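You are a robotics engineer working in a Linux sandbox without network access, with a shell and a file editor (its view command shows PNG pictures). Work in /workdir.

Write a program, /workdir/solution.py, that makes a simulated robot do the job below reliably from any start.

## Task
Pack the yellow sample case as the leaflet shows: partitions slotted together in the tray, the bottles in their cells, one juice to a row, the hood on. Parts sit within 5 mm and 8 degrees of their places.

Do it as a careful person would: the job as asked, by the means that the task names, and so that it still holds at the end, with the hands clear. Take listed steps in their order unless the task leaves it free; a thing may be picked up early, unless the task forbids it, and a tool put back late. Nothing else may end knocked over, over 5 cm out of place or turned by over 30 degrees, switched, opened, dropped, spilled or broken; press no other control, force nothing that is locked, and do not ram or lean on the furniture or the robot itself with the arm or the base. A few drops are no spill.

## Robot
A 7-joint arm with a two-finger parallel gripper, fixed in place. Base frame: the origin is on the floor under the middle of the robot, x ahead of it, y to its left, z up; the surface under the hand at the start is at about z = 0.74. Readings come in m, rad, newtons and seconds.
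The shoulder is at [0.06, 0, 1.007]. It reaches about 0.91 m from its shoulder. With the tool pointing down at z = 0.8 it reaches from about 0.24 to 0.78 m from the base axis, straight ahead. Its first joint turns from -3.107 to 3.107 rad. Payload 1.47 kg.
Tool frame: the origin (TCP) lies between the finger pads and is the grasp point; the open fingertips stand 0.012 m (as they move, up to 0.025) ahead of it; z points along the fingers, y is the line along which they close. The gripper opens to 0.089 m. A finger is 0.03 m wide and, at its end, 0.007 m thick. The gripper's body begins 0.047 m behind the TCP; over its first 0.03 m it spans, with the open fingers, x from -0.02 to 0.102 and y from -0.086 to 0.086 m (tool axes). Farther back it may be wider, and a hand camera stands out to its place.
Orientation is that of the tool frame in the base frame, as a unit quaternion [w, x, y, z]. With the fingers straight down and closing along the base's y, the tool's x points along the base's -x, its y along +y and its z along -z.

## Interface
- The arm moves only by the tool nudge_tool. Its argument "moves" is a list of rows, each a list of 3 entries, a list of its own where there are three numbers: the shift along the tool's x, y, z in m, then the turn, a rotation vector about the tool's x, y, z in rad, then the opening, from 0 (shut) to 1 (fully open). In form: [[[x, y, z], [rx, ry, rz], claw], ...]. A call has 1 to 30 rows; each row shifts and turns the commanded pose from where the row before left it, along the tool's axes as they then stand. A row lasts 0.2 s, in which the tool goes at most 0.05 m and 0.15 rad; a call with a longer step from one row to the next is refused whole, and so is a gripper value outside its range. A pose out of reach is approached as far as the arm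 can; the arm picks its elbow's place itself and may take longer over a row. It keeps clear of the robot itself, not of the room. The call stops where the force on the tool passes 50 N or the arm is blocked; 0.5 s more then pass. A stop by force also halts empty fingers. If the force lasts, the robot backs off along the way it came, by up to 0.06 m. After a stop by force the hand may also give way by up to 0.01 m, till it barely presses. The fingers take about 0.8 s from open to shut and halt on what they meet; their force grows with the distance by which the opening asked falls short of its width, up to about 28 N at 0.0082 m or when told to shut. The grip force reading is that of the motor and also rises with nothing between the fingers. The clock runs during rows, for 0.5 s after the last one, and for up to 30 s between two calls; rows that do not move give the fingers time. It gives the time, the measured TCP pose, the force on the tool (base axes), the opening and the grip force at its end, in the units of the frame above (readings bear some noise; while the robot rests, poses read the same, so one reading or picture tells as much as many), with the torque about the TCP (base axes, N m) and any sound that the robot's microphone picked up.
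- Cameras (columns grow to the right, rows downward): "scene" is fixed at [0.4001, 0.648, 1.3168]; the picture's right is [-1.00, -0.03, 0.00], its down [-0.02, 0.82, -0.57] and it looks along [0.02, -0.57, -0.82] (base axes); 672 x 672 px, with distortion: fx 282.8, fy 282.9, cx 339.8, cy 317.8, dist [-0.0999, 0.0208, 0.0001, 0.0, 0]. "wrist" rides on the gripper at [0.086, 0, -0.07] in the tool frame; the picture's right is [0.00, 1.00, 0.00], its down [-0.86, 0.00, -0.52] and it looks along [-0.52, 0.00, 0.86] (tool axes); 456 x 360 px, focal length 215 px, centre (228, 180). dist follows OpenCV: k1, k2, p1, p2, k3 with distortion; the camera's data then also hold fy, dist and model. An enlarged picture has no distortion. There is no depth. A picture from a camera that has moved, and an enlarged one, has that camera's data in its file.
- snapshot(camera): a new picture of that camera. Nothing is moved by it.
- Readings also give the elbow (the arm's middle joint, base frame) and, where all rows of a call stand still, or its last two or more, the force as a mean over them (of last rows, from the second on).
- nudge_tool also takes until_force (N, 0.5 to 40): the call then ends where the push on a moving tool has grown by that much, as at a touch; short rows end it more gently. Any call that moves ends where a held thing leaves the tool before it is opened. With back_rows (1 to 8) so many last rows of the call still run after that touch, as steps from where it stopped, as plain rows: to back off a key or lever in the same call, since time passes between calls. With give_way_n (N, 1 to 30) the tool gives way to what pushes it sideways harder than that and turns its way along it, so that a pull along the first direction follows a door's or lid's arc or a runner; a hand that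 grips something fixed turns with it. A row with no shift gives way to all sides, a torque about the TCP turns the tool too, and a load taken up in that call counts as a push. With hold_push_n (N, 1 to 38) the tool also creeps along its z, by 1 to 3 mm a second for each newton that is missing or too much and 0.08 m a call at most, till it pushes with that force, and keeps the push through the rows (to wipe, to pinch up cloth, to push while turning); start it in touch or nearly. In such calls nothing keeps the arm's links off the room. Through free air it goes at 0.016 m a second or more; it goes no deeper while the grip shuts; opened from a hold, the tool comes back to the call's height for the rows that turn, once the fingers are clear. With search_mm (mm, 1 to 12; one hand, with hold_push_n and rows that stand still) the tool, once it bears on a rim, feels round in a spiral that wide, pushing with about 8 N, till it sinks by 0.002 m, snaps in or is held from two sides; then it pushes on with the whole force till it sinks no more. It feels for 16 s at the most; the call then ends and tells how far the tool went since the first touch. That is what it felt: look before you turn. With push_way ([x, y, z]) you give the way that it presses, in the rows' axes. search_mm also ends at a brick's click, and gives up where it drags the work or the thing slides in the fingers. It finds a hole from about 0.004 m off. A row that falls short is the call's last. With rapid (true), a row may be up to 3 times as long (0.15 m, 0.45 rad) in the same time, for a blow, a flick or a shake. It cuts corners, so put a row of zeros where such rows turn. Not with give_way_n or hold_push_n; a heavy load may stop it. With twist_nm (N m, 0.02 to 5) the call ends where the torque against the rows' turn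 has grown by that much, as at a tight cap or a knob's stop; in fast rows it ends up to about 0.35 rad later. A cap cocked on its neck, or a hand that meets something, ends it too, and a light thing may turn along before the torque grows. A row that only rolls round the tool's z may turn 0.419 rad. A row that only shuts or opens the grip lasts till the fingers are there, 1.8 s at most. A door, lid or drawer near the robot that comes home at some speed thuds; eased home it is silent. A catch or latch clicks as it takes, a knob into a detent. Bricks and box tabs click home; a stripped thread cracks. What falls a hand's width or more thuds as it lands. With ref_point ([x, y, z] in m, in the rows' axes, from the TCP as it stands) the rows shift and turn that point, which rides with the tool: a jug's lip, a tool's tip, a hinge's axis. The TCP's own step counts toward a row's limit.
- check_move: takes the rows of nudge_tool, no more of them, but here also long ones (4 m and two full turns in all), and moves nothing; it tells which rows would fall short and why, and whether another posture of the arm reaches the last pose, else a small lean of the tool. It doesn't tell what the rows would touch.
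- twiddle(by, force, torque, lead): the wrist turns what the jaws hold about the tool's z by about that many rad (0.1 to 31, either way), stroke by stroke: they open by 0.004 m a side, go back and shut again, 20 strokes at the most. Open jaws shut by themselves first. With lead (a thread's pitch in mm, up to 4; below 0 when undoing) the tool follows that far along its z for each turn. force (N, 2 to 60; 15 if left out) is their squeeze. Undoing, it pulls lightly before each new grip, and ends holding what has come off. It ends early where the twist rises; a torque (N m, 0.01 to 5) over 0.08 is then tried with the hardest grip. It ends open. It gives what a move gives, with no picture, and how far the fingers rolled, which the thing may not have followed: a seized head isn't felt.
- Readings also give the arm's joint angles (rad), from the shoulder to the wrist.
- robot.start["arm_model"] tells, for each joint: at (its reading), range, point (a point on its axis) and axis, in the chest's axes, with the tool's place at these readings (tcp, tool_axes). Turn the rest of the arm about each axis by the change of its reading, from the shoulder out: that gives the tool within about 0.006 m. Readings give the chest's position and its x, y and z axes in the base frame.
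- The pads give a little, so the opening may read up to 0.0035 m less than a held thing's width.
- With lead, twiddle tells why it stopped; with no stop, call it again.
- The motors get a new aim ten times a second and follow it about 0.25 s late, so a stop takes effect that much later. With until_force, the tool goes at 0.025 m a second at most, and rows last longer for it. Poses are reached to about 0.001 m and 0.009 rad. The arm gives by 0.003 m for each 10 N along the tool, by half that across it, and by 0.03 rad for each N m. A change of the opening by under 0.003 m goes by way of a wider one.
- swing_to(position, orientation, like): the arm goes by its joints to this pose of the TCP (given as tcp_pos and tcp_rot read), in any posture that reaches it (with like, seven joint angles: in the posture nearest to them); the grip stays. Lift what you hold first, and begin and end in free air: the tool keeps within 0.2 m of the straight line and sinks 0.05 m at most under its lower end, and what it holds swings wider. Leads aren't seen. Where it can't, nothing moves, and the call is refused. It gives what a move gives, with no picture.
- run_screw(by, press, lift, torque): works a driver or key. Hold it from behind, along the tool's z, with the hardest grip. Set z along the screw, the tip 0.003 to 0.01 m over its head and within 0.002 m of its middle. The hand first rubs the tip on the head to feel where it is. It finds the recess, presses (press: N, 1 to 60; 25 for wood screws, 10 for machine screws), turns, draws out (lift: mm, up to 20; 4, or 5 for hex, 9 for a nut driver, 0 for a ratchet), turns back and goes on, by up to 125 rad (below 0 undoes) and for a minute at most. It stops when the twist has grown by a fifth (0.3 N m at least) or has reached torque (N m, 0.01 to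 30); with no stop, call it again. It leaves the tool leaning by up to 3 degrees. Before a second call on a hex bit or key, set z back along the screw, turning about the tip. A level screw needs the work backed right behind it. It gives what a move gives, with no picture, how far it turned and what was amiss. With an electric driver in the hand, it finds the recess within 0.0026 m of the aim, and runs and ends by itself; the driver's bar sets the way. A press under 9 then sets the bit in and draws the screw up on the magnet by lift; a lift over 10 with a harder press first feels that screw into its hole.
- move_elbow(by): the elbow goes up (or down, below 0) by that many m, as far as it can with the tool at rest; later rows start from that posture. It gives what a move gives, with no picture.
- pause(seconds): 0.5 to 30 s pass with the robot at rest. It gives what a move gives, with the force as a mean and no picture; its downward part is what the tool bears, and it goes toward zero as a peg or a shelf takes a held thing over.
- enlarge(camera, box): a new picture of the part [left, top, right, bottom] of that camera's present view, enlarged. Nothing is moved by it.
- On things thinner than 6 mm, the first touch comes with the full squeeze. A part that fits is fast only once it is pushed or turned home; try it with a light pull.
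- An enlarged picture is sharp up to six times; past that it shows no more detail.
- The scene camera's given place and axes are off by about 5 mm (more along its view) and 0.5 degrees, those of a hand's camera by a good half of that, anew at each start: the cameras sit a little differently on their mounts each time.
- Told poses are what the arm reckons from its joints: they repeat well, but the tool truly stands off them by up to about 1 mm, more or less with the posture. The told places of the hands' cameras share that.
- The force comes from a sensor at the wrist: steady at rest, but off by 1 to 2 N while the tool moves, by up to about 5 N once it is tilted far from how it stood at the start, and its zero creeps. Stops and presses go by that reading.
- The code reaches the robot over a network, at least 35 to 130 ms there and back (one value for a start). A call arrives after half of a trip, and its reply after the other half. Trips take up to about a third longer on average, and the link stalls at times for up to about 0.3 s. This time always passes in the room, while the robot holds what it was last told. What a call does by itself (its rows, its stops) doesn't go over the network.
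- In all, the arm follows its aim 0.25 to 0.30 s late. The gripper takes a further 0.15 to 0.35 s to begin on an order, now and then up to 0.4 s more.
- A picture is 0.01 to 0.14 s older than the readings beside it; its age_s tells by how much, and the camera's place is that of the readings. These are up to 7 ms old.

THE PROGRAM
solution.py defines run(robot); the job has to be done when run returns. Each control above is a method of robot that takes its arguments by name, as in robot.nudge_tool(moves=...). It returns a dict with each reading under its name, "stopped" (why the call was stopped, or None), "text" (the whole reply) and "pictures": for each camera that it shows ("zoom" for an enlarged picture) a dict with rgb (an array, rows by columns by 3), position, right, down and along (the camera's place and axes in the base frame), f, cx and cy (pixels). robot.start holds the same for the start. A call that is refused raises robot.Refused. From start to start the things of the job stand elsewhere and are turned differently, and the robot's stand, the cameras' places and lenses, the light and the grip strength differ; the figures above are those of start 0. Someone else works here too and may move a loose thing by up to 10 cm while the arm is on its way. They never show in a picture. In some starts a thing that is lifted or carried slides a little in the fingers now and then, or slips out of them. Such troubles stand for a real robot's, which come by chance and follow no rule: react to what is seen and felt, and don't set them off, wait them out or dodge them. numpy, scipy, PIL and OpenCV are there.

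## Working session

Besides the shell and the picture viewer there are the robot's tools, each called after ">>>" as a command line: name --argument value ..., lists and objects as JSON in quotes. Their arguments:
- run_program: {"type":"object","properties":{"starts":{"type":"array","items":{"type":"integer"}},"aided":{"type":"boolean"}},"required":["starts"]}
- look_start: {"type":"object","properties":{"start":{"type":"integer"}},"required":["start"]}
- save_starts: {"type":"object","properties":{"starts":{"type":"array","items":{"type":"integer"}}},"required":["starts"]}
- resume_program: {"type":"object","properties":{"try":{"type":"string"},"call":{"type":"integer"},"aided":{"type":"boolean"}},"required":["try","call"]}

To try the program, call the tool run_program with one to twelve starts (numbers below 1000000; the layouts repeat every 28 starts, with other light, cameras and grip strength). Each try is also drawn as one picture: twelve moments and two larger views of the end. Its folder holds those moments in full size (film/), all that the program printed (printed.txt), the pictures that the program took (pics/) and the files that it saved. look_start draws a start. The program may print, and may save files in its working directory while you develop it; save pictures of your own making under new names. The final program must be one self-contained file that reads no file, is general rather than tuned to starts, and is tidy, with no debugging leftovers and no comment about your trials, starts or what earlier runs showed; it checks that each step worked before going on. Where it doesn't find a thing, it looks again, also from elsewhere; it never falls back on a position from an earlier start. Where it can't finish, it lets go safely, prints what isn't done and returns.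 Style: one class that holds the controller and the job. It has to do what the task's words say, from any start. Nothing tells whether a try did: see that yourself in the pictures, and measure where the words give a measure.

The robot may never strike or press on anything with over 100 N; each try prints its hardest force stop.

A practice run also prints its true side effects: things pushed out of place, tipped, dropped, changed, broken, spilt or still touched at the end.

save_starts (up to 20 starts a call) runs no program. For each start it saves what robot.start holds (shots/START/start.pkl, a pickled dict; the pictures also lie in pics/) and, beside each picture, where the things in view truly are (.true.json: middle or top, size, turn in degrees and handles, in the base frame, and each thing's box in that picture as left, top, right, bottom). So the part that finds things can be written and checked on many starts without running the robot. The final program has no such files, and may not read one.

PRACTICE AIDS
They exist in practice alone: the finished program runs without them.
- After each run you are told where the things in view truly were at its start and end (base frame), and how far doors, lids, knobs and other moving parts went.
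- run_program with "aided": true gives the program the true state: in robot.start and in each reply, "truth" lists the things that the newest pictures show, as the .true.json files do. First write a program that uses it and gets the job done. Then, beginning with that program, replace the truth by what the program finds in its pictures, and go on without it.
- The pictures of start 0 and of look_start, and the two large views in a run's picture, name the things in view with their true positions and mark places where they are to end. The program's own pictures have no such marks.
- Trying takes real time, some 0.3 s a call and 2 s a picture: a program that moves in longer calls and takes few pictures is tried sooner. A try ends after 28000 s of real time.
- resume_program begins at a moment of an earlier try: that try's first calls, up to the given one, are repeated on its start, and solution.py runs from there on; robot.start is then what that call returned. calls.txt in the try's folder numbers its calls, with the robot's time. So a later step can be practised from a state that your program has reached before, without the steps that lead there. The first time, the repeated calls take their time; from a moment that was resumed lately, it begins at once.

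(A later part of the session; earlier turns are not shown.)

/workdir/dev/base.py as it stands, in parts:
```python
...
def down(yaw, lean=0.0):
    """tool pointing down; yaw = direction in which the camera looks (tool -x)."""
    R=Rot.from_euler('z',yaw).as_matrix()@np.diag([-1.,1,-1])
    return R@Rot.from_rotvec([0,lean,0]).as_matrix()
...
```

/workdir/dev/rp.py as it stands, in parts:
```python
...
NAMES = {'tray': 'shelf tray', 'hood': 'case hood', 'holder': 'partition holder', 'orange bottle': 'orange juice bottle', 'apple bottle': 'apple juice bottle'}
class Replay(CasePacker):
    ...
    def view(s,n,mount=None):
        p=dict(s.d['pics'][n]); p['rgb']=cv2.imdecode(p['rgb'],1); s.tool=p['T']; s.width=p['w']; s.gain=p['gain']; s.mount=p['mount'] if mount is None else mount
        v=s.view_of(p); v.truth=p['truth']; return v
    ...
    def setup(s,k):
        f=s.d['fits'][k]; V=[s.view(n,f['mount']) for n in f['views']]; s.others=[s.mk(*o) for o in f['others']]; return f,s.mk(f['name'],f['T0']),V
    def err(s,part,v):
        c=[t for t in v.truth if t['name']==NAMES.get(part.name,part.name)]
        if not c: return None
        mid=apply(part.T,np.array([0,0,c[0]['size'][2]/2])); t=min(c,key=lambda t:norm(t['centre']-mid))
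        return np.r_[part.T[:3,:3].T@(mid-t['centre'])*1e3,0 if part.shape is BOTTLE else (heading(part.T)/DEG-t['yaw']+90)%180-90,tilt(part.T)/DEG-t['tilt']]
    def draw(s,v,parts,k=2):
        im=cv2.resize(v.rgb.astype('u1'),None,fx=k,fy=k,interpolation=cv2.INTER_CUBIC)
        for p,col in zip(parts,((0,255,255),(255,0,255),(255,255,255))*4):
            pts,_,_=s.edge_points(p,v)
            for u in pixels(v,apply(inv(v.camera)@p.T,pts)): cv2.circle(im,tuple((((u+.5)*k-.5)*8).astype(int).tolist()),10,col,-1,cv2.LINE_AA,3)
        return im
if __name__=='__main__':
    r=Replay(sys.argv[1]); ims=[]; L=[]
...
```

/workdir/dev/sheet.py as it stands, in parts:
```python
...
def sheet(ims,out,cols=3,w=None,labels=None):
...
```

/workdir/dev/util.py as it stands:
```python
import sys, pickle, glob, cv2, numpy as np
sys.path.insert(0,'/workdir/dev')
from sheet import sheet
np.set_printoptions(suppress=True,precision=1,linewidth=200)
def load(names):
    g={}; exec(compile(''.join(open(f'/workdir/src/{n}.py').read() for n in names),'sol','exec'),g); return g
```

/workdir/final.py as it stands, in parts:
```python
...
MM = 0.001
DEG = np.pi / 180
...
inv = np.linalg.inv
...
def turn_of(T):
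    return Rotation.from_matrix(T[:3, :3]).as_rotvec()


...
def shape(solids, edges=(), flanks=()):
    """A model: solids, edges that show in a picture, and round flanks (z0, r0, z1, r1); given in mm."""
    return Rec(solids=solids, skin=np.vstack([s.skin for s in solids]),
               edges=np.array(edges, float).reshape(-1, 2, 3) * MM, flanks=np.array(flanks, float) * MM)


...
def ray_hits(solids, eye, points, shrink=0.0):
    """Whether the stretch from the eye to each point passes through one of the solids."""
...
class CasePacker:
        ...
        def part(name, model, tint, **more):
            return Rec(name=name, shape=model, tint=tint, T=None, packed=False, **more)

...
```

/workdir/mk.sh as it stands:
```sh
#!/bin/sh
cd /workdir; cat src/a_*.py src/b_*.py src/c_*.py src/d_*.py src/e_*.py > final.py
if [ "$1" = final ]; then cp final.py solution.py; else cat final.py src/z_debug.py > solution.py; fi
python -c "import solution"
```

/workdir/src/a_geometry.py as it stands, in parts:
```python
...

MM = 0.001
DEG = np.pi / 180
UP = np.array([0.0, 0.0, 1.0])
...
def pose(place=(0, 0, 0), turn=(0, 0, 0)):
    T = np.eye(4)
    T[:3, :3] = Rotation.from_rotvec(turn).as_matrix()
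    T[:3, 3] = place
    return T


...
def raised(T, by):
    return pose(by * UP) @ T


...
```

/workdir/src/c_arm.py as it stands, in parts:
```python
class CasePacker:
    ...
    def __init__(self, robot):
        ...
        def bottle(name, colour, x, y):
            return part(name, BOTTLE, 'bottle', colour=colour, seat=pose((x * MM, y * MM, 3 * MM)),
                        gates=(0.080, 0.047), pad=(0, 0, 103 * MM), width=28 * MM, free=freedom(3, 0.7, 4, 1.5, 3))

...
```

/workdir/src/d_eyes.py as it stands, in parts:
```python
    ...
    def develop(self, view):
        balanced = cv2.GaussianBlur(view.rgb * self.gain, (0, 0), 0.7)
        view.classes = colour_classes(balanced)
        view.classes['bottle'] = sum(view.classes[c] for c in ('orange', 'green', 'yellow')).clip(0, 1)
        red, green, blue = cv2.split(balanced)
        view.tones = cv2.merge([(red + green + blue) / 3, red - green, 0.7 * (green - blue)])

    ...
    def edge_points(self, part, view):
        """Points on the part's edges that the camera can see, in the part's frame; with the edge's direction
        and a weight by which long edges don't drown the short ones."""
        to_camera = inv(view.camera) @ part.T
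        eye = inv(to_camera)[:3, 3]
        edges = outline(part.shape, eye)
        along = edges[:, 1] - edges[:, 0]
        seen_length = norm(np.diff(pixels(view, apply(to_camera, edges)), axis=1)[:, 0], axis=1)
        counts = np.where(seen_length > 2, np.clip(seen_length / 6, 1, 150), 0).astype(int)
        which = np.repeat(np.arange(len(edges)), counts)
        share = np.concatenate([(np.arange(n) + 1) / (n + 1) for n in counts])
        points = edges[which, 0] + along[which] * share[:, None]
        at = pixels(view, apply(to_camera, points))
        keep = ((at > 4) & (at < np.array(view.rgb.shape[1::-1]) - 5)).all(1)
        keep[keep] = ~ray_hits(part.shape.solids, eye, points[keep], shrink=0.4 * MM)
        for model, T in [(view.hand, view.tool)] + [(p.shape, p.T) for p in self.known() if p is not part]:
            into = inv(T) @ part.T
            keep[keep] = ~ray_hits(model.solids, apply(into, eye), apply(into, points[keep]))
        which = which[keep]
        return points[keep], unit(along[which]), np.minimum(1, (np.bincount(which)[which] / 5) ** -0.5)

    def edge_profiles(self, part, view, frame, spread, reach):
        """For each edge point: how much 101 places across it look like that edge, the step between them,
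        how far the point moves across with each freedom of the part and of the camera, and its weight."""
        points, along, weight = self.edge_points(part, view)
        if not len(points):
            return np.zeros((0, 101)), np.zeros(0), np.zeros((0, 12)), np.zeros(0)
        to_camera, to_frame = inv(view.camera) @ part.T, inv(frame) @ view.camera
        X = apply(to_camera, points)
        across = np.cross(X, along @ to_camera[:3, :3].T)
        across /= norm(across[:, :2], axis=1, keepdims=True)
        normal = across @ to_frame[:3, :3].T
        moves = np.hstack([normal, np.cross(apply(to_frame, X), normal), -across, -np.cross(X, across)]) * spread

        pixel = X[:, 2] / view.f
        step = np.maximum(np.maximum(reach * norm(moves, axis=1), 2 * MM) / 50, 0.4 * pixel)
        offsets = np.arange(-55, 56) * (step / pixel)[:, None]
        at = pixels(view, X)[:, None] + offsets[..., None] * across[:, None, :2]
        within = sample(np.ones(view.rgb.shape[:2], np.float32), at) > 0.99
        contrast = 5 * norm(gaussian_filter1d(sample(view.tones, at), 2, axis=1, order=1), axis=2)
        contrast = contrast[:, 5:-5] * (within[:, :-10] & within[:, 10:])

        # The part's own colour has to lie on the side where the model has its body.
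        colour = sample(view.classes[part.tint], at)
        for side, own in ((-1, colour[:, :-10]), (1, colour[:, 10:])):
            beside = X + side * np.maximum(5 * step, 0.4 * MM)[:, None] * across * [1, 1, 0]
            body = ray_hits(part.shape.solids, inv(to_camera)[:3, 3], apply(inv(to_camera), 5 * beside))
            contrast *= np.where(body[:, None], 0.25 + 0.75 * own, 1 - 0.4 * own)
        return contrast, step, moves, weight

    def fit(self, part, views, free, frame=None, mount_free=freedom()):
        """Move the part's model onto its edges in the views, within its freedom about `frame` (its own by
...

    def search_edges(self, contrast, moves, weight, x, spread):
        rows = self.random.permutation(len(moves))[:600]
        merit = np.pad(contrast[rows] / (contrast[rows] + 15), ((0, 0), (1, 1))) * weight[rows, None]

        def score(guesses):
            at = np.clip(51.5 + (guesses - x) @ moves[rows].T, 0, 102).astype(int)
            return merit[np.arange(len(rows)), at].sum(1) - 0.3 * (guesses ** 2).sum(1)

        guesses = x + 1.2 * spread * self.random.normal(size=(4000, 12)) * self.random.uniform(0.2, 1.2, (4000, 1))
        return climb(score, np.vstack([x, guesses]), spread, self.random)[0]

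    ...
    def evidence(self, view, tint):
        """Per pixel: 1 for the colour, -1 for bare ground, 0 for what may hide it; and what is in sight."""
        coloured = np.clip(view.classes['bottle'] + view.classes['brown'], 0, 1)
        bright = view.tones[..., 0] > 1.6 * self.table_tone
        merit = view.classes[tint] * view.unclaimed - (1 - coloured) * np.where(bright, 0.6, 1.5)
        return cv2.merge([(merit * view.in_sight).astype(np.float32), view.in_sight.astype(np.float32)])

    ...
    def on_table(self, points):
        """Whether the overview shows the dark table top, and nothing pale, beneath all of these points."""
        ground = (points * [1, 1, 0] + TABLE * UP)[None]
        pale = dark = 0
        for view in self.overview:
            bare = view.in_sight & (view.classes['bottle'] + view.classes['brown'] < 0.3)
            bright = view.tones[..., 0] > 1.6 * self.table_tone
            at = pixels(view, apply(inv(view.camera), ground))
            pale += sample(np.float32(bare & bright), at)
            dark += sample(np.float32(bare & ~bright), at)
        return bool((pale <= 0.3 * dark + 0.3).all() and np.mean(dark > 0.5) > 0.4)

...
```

View /tmp/s1.png

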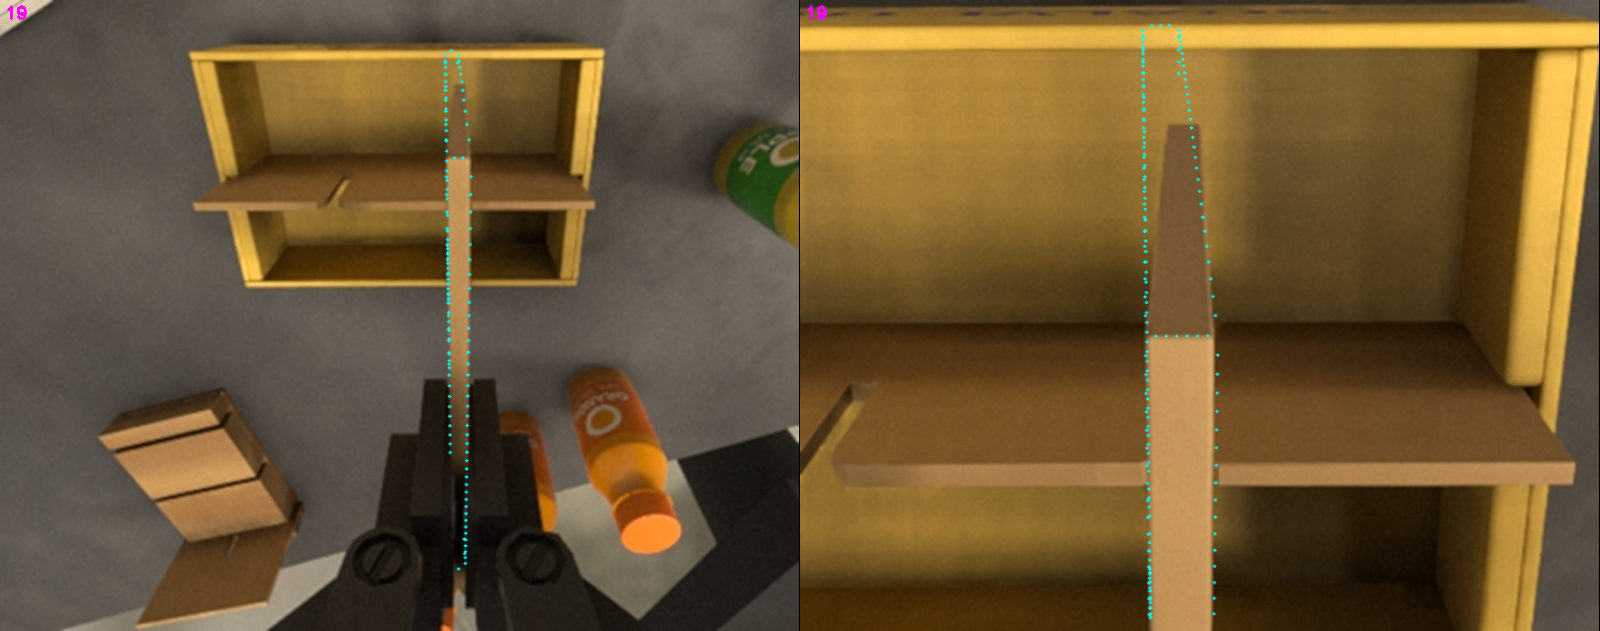

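View /tmp/s.png

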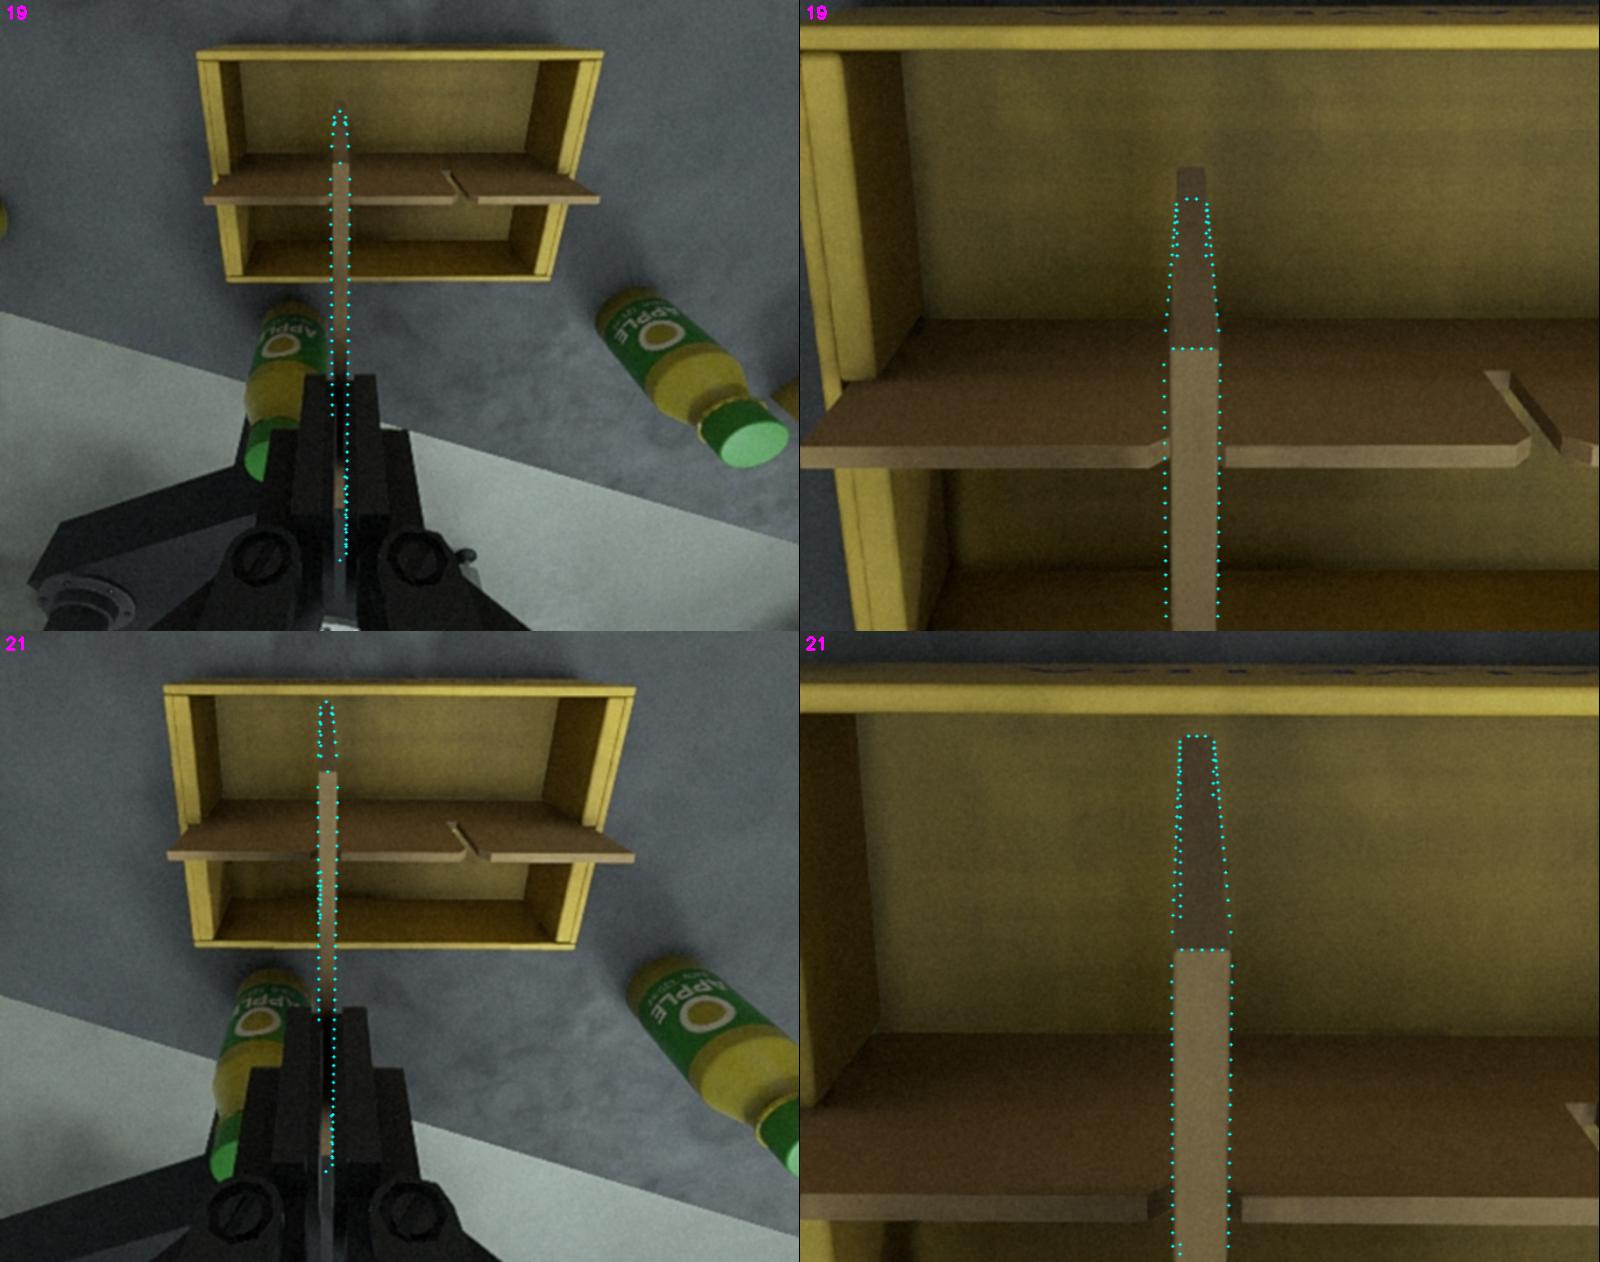

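```bash
cd /workdir && cat > dev/bench.py <<'EOF'
# refit recorded fits; usage: bench.py runprefix filter
from rp import *
import multiprocessing as mp
def truth_pose(r,part,v):
    c=[t for t in v.truth if t['name']==NAMES.get(part.name,part.name)]
    return c
def one(a):
    run,flt=a; cv2.setNumThreads(1); r=Replay(run); out=[]; lastheld=None
    for k,f in enumerate(r.d['fits']):
        key=f['name'][:5]+('H' if f['held'] else '')
        if flt and not any(key.startswith(x) and (key.endswith('H')==x.endswith('H') or len(x)<5) for x in flt): continue
        if '111' in run and k>22 or '110' in run and k>26 or '113' in run and k>55: continue
        f,p,V=r.setup(k); s=r.fit(p,V,f['free'],f['frame']); e=r.err(p,V[0])
        if e is not None: out.append((key,run[-3:],k,s,e))
    return out
def report(R):
    for key in sorted({x[0] for x in R}):
        X=[x for x in R if x[0]==key]; E=np.array([x[4] for x in X]); S=np.array([x[3] for x in X])
        print(key,len(X),'sup %.2f/%.2f'%(np.median(S),S.min()),'mean',E.mean(0).round(2),'sd',E.std(0).round(2),'max',abs(E).max(0).round(1))
        for x in X:
            if (abs(x[4])>[2.2,2.2,3.5,1.2,2]).any(): print('    ',x[1:3],'%.2f'%x[3],x[4].round(1))
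if __name__=='__main__':
    runs=[d.split('/')[-1] for p in sys.argv[1].split(',') for d in sorted(glob.glob(f'/workdir/runs/{p}*'))]
    with mp.Pool(2) as P: R=sum(P.map(one,[(x,sys.argv[2:]) for x in runs]),[])
    report(R)
EOF
cd dev && export OMP_NUM_THREADS=1 OPENBLAS_NUM_THREADS=1 && time python bench.py 016,017
```

```text
apple 50 sup 0.89/0.82 mean [-0.   0.1 -0.1  0.   0.5] sd [0.6 0.4 0.4 0.  0.6] max [1.4 0.9 1.2 0.  1.5]
appleH 44 sup 0.81/0.72 mean [-0.1 -0.1  0.2  0.   0.2] sd [0.4 0.6 0.4 0.  0.4] max [0.8 1.6 1.  0.  0.9]
holde 43 sup 0.90/0.68 mean [ 0.2  0.1 -0.  -0.1  0. ] sd [0.5 0.6 0.  0.3 0. ] max [1.1 1.1 0.  0.6 0. ]
hood 14 sup 0.87/0.69 mean [-0.5  0.2 -0.6 -0.1  0.1] sd [0.7 0.6 1.2 0.4 0.2] max [2.1 1.3 2.1 0.9 0.7]
hoodH 12 sup 0.94/0.80 mean [-0.5  0.2 -2.3 -0.1  0.3] sd [0.5 0.3 0.3 0.4 0.3] max [1.4 0.8 3.  0.8 0.6]
long  32 sup 0.90/0.79 mean [ 0.   0.1 -0.1 -0.1  0.2] sd [0.7 0.4 0.5 0.3 0.3] max [1.7 0.8 0.9 0.8 1.4]
long H 24 sup 0.89/0.78 mean [-0.8  0.1  0.  -0.1  0.4] sd [1.  0.4 1.  0.3 0.9] max [3.4 1.3 3.7 0.8 4.2]
     ('100', 10) 0.88 [-3.4 -0.5  3.7 -0.8  4.2]
orang 62 sup 0.82/0.64 mean [-0.1 -0.1 -0.3  0.   0.5] sd [0.5 0.5 0.5 0.  0.6] max [1.3 1.5 1.5 0.  2.1]
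     ('107', 39) 0.78 [ 0.6 -1.3 -0.9  0.   2.1]
orangH 56 sup 0.77/0.66 mean [-0.2  0.1  0.   0.   0.1] sd [0.5 0.6 0.4 0.  0.5] max [1.2 1.3 1.1 0.  1. ]
short 96 sup 0.91/0.78 mean [ 0.3  0.  -0.1 -0.1  0.2] sd [0.6 0.5 0.2 0.3 0.2] max [1.6 1.5 0.7 0.8 0.6]
shortH 44 sup 0.93/0.69 mean [-0.2  0.2  0.2 -0.1  0.3] sd [1.4 0.8 2.4 0.3 1. ] max [ 7.1  2.6 14.4  0.7  5.4]
     ('101', 19) 0.81 [-0.3  0.4 14.4 -0.4  3.8]
     ('101', 21) 0.90 [ 0.8 -0.4  5.6 -0.2 -0.3]
     ('111', 19) 0.72 [ 4.8  2.5 -0.3  0.1  5.4]
     ('111', 21) 0.69 [ 7.1  2.6 -3.3 -0.3 -0.8]
tray 341 sup 0.96/0.75 mean [-0.3  0.1 -0.  -0.   0. ] sd [0.6 0.5 0.  0.3 0. ] max [1.4 1.5 0.  0.7 0. ]
real	0m57.663s
user	1m32.423s
sys	0m1.229s
```

```bash
cd /workdir/dev && cat > t1.py <<'EOF'
from rp import *
ims=[]
for run,k in (('017_start111',19),('017_start101',19),('017_start100',10),('017_start103',19),('017_start106',10),('017_start102',28)):
    r=Replay(run); f,p,V=r.setup(k); p.T=f['T']; v=V[1]
    ims+=[r.draw(v,[p],1),(np.dstack([v.classes['brown'],v.classes['yellow'],v.classes['orange']])*255).astype('u1')]
sheet(ims,'/tmp/s.png',4,w=400)
EOF
python t1.py
```

```text
(no output)
```

View /tmp/s.png

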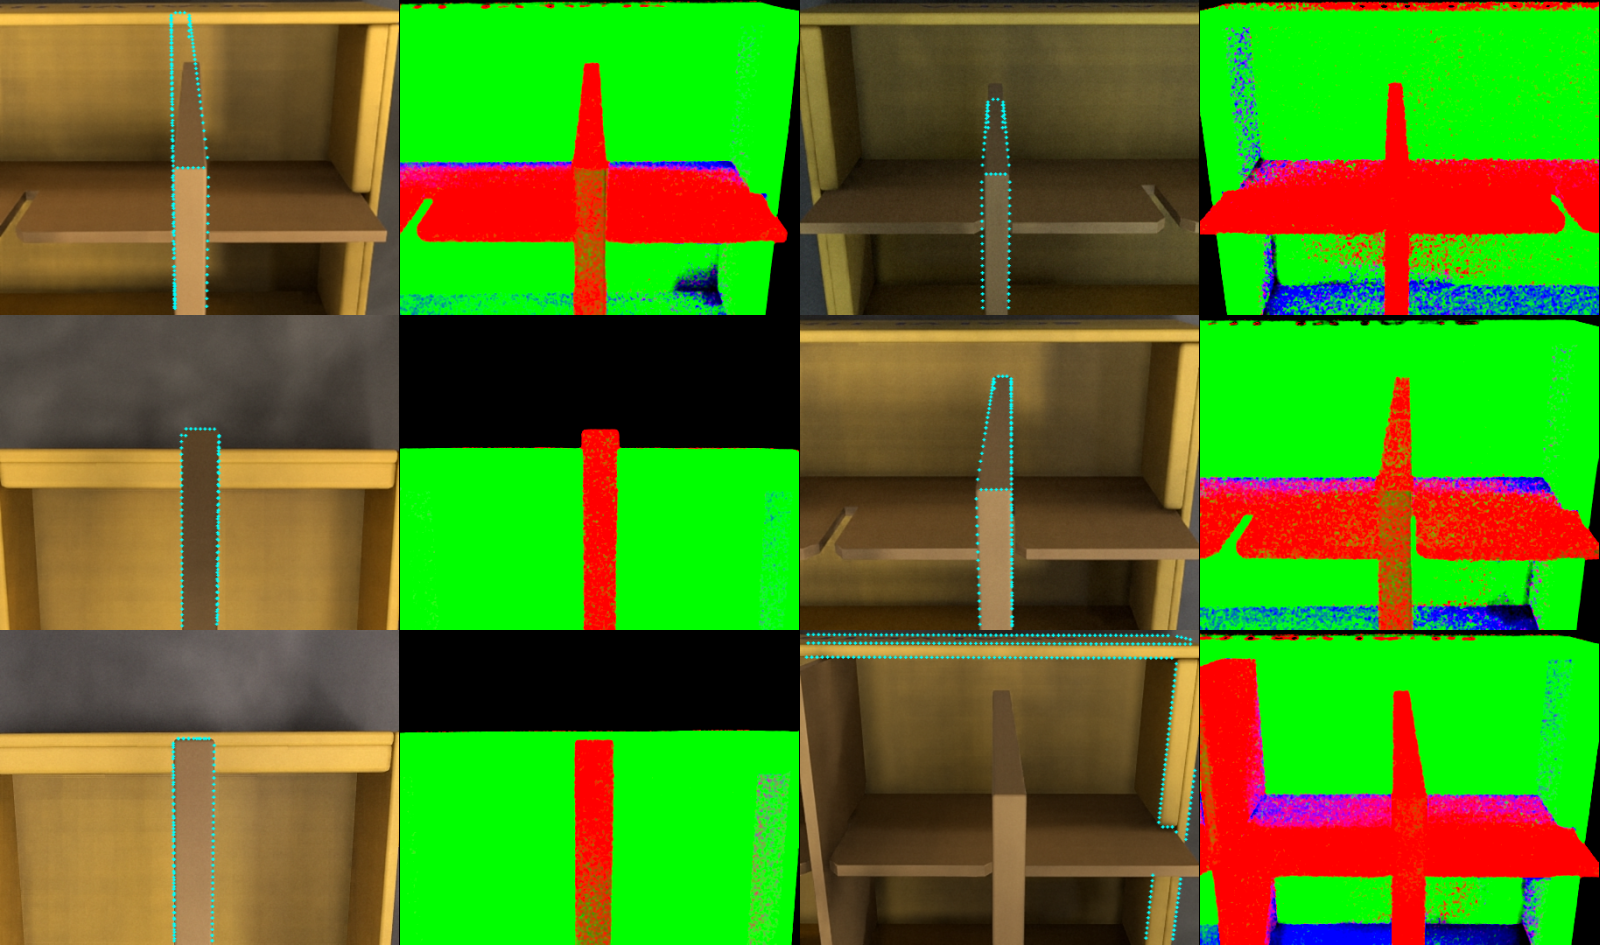

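```bash
cd /workdir && python - <<'EOF'
import re
s=open('src/d_eyes.py').read()
s=s.replace("""            contrast *= np.where(body[:, None], 0.25 + 0.75 * own, 1 - 0.4 * own)
""","""            doubt = np.where(body[:, None], 0.75 * (1 - own), 0.4 * own)
            contrast *= (1 - doubt) / (1 + body[:, None] * doubt ** 3 * contrast / 12)
""")
s=s.replace("np.minimum(1, (np.bincount(which)[which] / 5) ** -0.5)","np.minimum(CAP, (np.bincount(which)[which] / 5) ** POW)")
s=s.replace("""    def search_edges(""","""    def fit_in_hand(self, part, views):
        \"\"\"Measure how the held part sits in the fingers, in which it may have slid down.\"\"\"
        fits, before = [], part.T
        for slid in (0, 0.007, 0.014, 0.021):
            part.T = raised(before, -slid)
            fits.append((self.fit(part, views, part.free, views[0].tool @ pose((0, 0, self.PAD))) - 2 * slid, part.T))
        support, part.T = max(fits, key=lambda fit: fit[0])
        return support

    def search_edges(""")
open('src/d_eyes.py','w').write(s)
s=open('src/a_geometry.py').read()
s=s.replace("MM = 0.001\n","import os; CAP=float(os.environ.get('CAP',1)); POW=float(os.environ.get('POW',-.5))\nMM = 0.001\n")
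open('src/a_geometry.py','w').write(s)
s=open('dev/bench.py').read()
s=s.replace("s=r.fit(p,V,f['free'],f['frame']);","s=r.fit_in_hand(p,V) if f['held'] else r.fit(p,V,f['free'],f['frame']);")
open('dev/bench.py','w').write(s)
EOF
./mk.sh; cd dev; export OMP_NUM_THREADS=1 OPENBLAS_NUM_THREADS=1; for c in "1 -0.5" "2 -0.7"; do set -- $c; echo CAP $1 POW $2; CAP=$1 POW=$2 python bench.py 016,017 shortH "long H" hoodH orangH; done
```

```text
CAP 1 POW -0.5
hoodH 12 sup 0.93/0.88 mean [-0.5  0.2 -2.3 -0.1  0.3] sd [0.5 0.3 0.3 0.4 0.3] max [1.4 0.8 3.  0.8 0.7]
long H 24 sup 0.87/0.78 mean [-0.5  0.1 -0.5 -0.1  0.4] sd [0.9 0.4 1.  0.3 0.5] max [2.  1.2 2.9 0.7 1.8]
orangH 56 sup 0.72/0.57 mean [-0.3  0.1 -0.2  0.   0.1] sd [0.5 0.6 0.6 0.  0.5] max [1.5 1.2 2.7 0.  1.1]
shortH 44 sup 0.93/0.70 mean [-0.3  0.2  0.  -0.1  0.2] sd [1.  0.8 1.2 0.3 1. ] max [4.  2.6 5.5 0.7 4.7]
     ('101', 19) 0.87 [ 1.   0.9  5.5 -0.6  0.8]
     ('101', 21) 0.92 [ 0.7 -0.   4.5 -0.4 -0.1]
     ('111', 19) 0.71 [ 3.6  2.5 -1.1  0.1  4.5]
     ('111', 21) 0.70 [ 4.   2.6 -1.5 -0.3 -4.7]
CAP 2 POW -0.7
hoodH 12 sup 0.90/0.87 mean [-0.5  0.2 -2.3 -0.1  0.3] sd [0.5 0.3 0.3 0.4 0.3] max [1.4 0.8 3.  0.8 0.7]
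long H 24 sup 0.84/0.75 mean [-0.6  0.1 -0.3 -0.1  0.4] sd [1.  0.4 1.2 0.3 0.7] max [2.2 1.3 3.1 0.8 2.9]
     ('101', 10) 0.77 [-2.2  0.3  2.  -0.   2.9]
orangH 56 sup 0.72/0.57 mean [-0.4  0.1 -0.2  0.   0.1] sd [0.7 0.6 0.7 0.  0.5] max [3.8 1.3 2.6 0.  1.1]
     ('104', 34) 0.57 [-3.8  0.5 -2.6  0.   0.2]
shortH 44 sup 0.94/0.71 mean [-0.4  0.2 -0.2 -0.1  0.1] sd [0.7 0.8 0.7 0.4 0.6] max [2.7 2.6 3.4 0.7 3.3]
     ('111', 19) 0.73 [0.1 2.5 0.1 0.2 1.4]
     ('111', 21) 0.71 [ 2.7  2.6  0.4 -0.3 -3.3]
```

```bash
cd /workdir/dev && cat > t1.py <<'EOF'
from rp import *
r=Replay('017_start111'); f,p,V=r.setup(19); ims=[r.draw(V[1],[p])]; print(r.err(p,V[0]))
print(r.fit_in_hand(p,V), r.err(p,V[0])); ims+=[r.draw(V[1],[p])]
D=inv(V[0].tool)@p.T; print(D[:3,3]*1e3,turn_of(D@pose(turn=(np.pi,0,0)))/DEG)
print([t for t in V[0].truth if 'short' in t['name']])
sheet(ims,'/tmp/s.png',2,w=700)
EOF
CAP=2 POW=-0.7 python t1.py | cut -c1-600
```

```text
[ 0.1  0.6 -0.3  0.4  0.2]
0.7265558094806146 [0.1 2.5 0.1 0.2 1.4]
[24.  -2.7 75.8] [ 1.3 -0.   0.1]
[{'name': 'short partition', 'centre': [0.022, 0.651, 0.786], 'size': [0.092, 0.003, 0.08], 'yaw': -51.0, 'tilt': 2, 'foot_top_z': [0.746, 0.826]}, {'name': 'short partition', 'centre': [0.326, 0.601, 0.905], 'size': [0.092, 0.003, 0.08], 'yaw': -158.0, 'tilt': 0, 'foot_top_z': [0.865, 0.945]}]
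```

View /tmp/s.png

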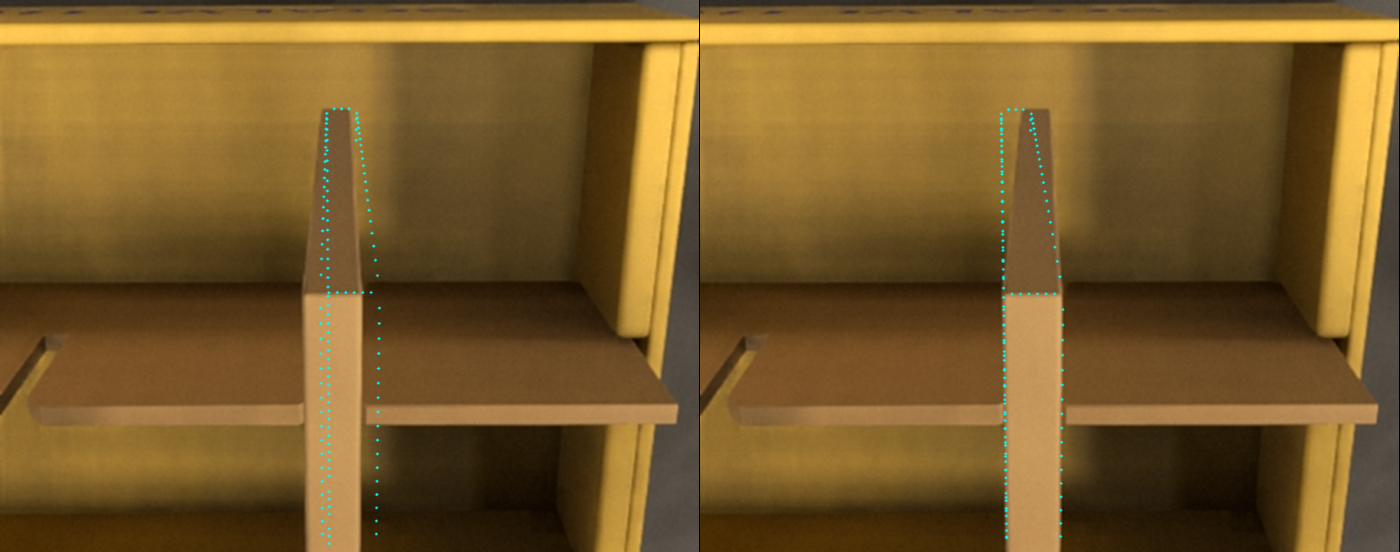

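```bash
cd /workdir && python - <<'EOF'
s=open('src/d_eyes.py').read()
s=s.replace("""        keep[keep] = ~ray_hits(part.shape.solids, eye, points[keep], shrink=0.4 * MM)
""","""        for aside in (-4 * MM, 4 * MM):  # an edge that is only just in sight may as well be hidden
            keep[keep] = ~ray_hits(part.shape.solids, eye + aside * to_camera[0, :3], points[keep], shrink=0.4 * MM)
""")
open('src/d_eyes.py','w').write(s)
EOF
./mk.sh; cd dev; export OMP_NUM_THREADS=1 OPENBLAS_NUM_THREADS=1; for c in "1 -0.5" "2 -0.7"; do set -- $c; echo CAP $1 POW $2; CAP=$1 POW=$2 python bench.py 016,017 shortH "long H" orangH orang; done; cat > t1.py <<'EOF'
from rp import *
ims=[]
for run,k in (('017_start104',34),('017_start102',47),('017_start102',48),('017_start103',33)):
    r=Replay(run); f,p,V=r.setup(k); p.T=f['T']; v=V[0]
    ims+=[r.draw(v,[p],1),(np.dstack([v.classes['brown'],v.classes['yellow'],v.classes['orange']])*255).astype('u1')]
sheet(ims,'/tmp/s.png',4,w=400)
EOF
python t1.py
```

```text
CAP 1 POW -0.5
long H 24 sup 0.90/0.84 mean [-0.5  0.1 -0.8 -0.1  0.2] sd [0.9 0.4 1.  0.3 0.7] max [2.1 1.3 3.  0.7 1.9]
orang 62 sup 0.79/0.56 mean [-0.1 -0.1 -0.3  0.   0.4] sd [0.5 0.5 0.5 0.  0.5] max [1.3 1.5 1.6 0.  1.6]
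orangH 56 sup 0.72/0.58 mean [-0.4  0.1 -0.2  0.   0.1] sd [0.5 0.6 0.5 0.  0.5] max [1.4 1.3 1.8 0.  1.1]
shortH 44 sup 0.95/0.62 mean [-0.4  0.1 -0.3 -0.1  0.1] sd [0.8 0.8 0.8 0.3 0.7] max [3.9 2.3 4.3 0.7 4.4]
     ('100', 21) 0.96 [-1.2 -0.6 -4.3 -0.4  0.4]
     ('111', 21) 0.62 [ 3.9  2.3 -1.9 -0.2 -4.4]
CAP 2 POW -0.7
long H 24 sup 0.88/0.78 mean [-0.4  0.1 -0.7 -0.1  0.4] sd [1.  0.4 0.9 0.3 0.7] max [2.  1.3 3.  0.7 2. ]
orang 62 sup 0.78/0.55 mean [-0.1 -0.1 -0.3  0.   0.5] sd [0.5 0.5 0.5 0.  0.6] max [1.3 1.5 1.6 0.  2.3]
     ('107', 39) 0.73 [ 0.7 -1.5 -0.9  0.   2.3]
orangH 56 sup 0.71/0.57 mean [-0.3  0.1 -0.2  0.   0.1] sd [0.5 0.6 0.5 0.  0.5] max [1.6 1.3 1.8 0.  1.2]
shortH 44 sup 0.96/0.57 mean [-0.4  0.1 -0.2 -0.1  0.1] sd [0.8 0.8 0.5 0.3 0.8] max [3.8 2.4 1.6 0.8 4.5]
     ('111', 21) 0.57 [ 3.8  2.4 -1.6 -0.2 -4.5]
```

View /tmp/s.png

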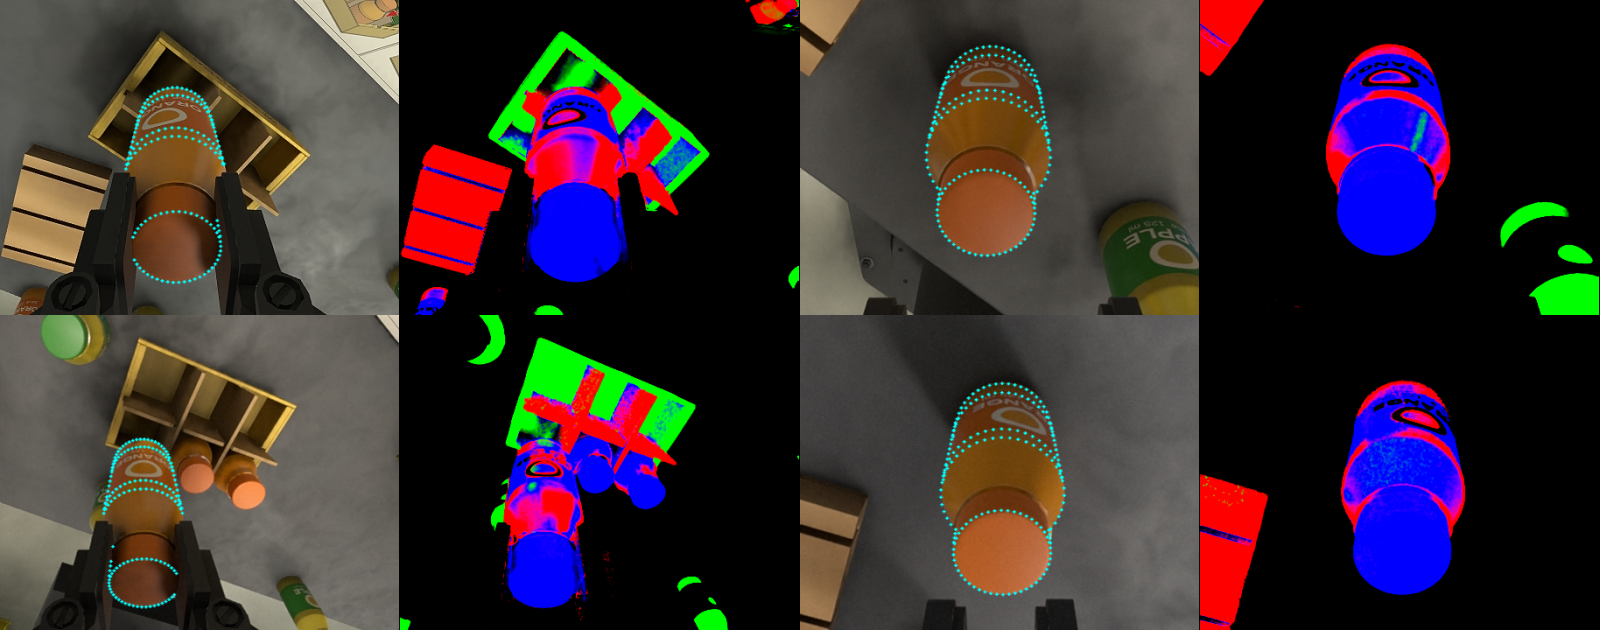

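```bash
cd /workdir && python - <<'EOF'
s=open('src/d_eyes.py').read()
s=s.replace("view.classes['bottle'] = sum(view.classes[c] for c in ('orange', 'green', 'yellow')).clip(0, 1)","view.classes['any'] = sum(view.classes.values()).clip(0, 1)")
s=s.replace("        coloured = np.clip(view.classes['bottle'] + view.classes['brown'], 0, 1)\n","")
s=s.replace("(1 - coloured) *","(1 - view.classes['any']) *")
s=s.replace("(view.classes['bottle'] + view.classes['brown'] < 0.3)","(view.classes['any'] < 0.3)")
s=s.replace("np.minimum(CAP, (np.bincount(which)[which] / 5) ** POW)","np.minimum(2, (np.bincount(which)[which] / 5) ** -0.7)")
open('src/d_eyes.py','w').write(s)
s=open('src/a_geometry.py').read()
s=s.replace("import os; CAP=float(os.environ.get('CAP',1)); POW=float(os.environ.get('POW',-.5))\n","")
open('src/a_geometry.py','w').write(s)
s=open('src/c_arm.py').read()
s=s.replace("BOTTLE, 'bottle',","BOTTLE, 'any',")
open('src/c_arm.py','w').write(s)
EOF
./mk.sh; cd dev; export OMP_NUM_THREADS=1 OPENBLAS_NUM_THREADS=1; python bench.py 016,017; cd ..; grep -n "TROUBLE" -B4 runs/017_start110/log.txt | head -8 | cut -c1-200; grep -h "left the tool" runs/017_*/log.txt | cut -c1-6,95-200
```

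```text
apple 50 sup 0.86/0.75 mean [-0.1  0.1 -0.2  0.   0.6] sd [0.7 0.5 0.5 0.  0.7] max [1.6 1.5 1.4 0.  2.2]
     ('107', 67) 0.89 [ 1.6 -0.4 -0.3  0.   2.1]
     ('100', 67) 0.81 [-1.5  1.4 -0.1  0.   2.2]
     ('103', 60) 0.82 [ 0.1  1.2 -0.2  0.   2.1]
appleH 44 sup 0.80/0.68 mean [-0.1 -0.1  0.2  0.   0.1] sd [0.4 0.6 0.4 0.  0.4] max [1.  1.6 1.  0.  0.9]
holde 43 sup 0.88/0.68 mean [ 0.3  0.1 -0.  -0.1  0. ] sd [0.5 0.6 0.  0.3 0. ] max [1.2 1.1 0.  0.7 0. ]
hood 14 sup 0.86/0.67 mean [-0.5  0.2 -0.6 -0.1  0.1] sd [0.7 0.6 1.3 0.4 0.2] max [2.1 1.3 2.1 0.9 0.7]
hoodH 12 sup 0.91/0.87 mean [-0.5  0.2 -2.3 -0.1  0.3] sd [0.5 0.3 0.3 0.4 0.3] max [1.4 0.8 3.  0.8 0.7]
long  32 sup 0.86/0.73 mean [-0.   0.1 -0.2 -0.1  0.3] sd [0.7 0.4 0.5 0.3 0.4] max [1.8 0.8 1.3 0.8 1.5]
long H 24 sup 0.88/0.78 mean [-0.4  0.1 -0.7 -0.1  0.4] sd [1.  0.4 0.9 0.3 0.7] max [2.  1.3 3.  0.7 2. ]
orang 62 sup 0.90/0.76 mean [-0.  -0.1 -0.   0.   0.7] sd [0.7 0.8 0.3 0.  0.8] max [1.8 2.1 1.2 0.  3. ]
     ('107', 39) 0.86 [ 1.8 -1.8  0.2  0.   3. ]
     ('102', 39) 0.86 [-0.9 -1.4  0.4  0.   2. ]
     ('102', 46) 0.76 [ 0.5 -2.1  0.7  0.   2.6]
     ('102', 53) 0.89 [-0.3 -1.5  0.1  0.   2.4]
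orangH 56 sup 0.84/0.77 mean [0.  0.2 0.3 0.  0. ] sd [0.4 0.6 0.4 0.  0.5] max [1.1 1.4 0.9 0.  1. ]
short 96 sup 0.87/0.76 mean [ 0.3  0.  -0.1 -0.1  0.2] sd [0.6 0.5 0.2 0.3 0.2] max [1.6 1.5 0.7 0.8 0.6]
shortH 44 sup 0.96/0.56 mean [-0.4  0.1 -0.2 -0.1  0.1] sd [0.8 0.8 0.8 0.3 0.8] max [3.7 2.4 4.1 0.8 4.6]
     ('110', 21) 0.93 [ 0.4 -0.5 -4.1 -0.5 -0.6]
     ('111', 21) 0.56 [ 3.7  2.4 -1.6 -0.2 -4.6]
tray 341 sup 0.91/0.65 mean [-0.3  0.1 -0.  -0.   0. ] sd [0.6 0.5 0.  0.3 0. ] max [1.5 1.5 0.  0.8 0. ]
46-  f25 t164 holder  [24, 25] 0.91 d [-0.2 -0.2  0. ] [ 0.  0. -0.] ERR [ 0.9 -0.2  0. ] yaw -0.3 tilt 0.0/0
47-  f26 t164 short partition  [24, 25] 0.85 d [ 0.2 -0.  -0.2] [-2.7 -0.   0.1] ERR [ 1.   0.5 -0.2] yaw -0.2 tilt 2.7/3
48-  grasp short partition lean 0 roll -0.75 stretch 0.566 w 2.9 [1.049, 0.848, 0.67, 1.4, -0.55, 1.086, -0.457]
49-   t180 ['stopped in row 15: the held thing left the tool; the commanded pose is now the measured on'] [ 269.8  534.  1011. ] [ 1.  -0.3 -0.4]
50:TROUBLE RuntimeError('the short partition slipped out of the fingers') 28 ['pack', 'pack', 'put_in', 'aim', 'look_at', 'go', 'travel', 'follow', 'send']
--
52-   [('tray', [388, 505], np.False_), ('holde', [119, 688], np.False_), ('short', [82, 656], np.False_), ('orang', [167, 433], np.False_), ('orang', [271, 616], np.False_), ('orang', [428, 347], np.
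53-PACK short partition t194
   t32ed one'] [  20.8  593.6 1013.7] [0.7 0.  1.1]
   t48red on'] [ 596.3 -193.6 1010.9] [-0.4 -0.5  0.8]
   t43red on'] [ 345.6  287.4 1006.3] [-0.2  0.   0.1]
   t26red on'] [ 265.   647.7 1010.4] [ 0.2 -0.8 -0.2]
   t38ed one'] [442.4 409.4 899.6] [ 0.6 -0.1  1.7]
   t50ed one'] [ 320.5  427.8 1009.8] [-0.4  0.1 -0.6]
   t48ed one'] [ 590.9 -113.9  963.9] [-0.2 -0.5  0.8]
   t20ed one'] [177.9 744.3 939.9] [ 0.2 -0.2 -0.1]
   t29ed one'] [383.1 612.4 946.1] [-0.2  0.  -0.5]
   t47ed one'] [401.1 534.6 893.7] [-0.1 -0.5  0.3]
   t18red on'] [ 269.8  534.  1011. ] [ 1.  -0.3 -0.4]
   t32red on'] [ 473.7  371.9 1011.8] [-0.6  0.4 -0.7]
```

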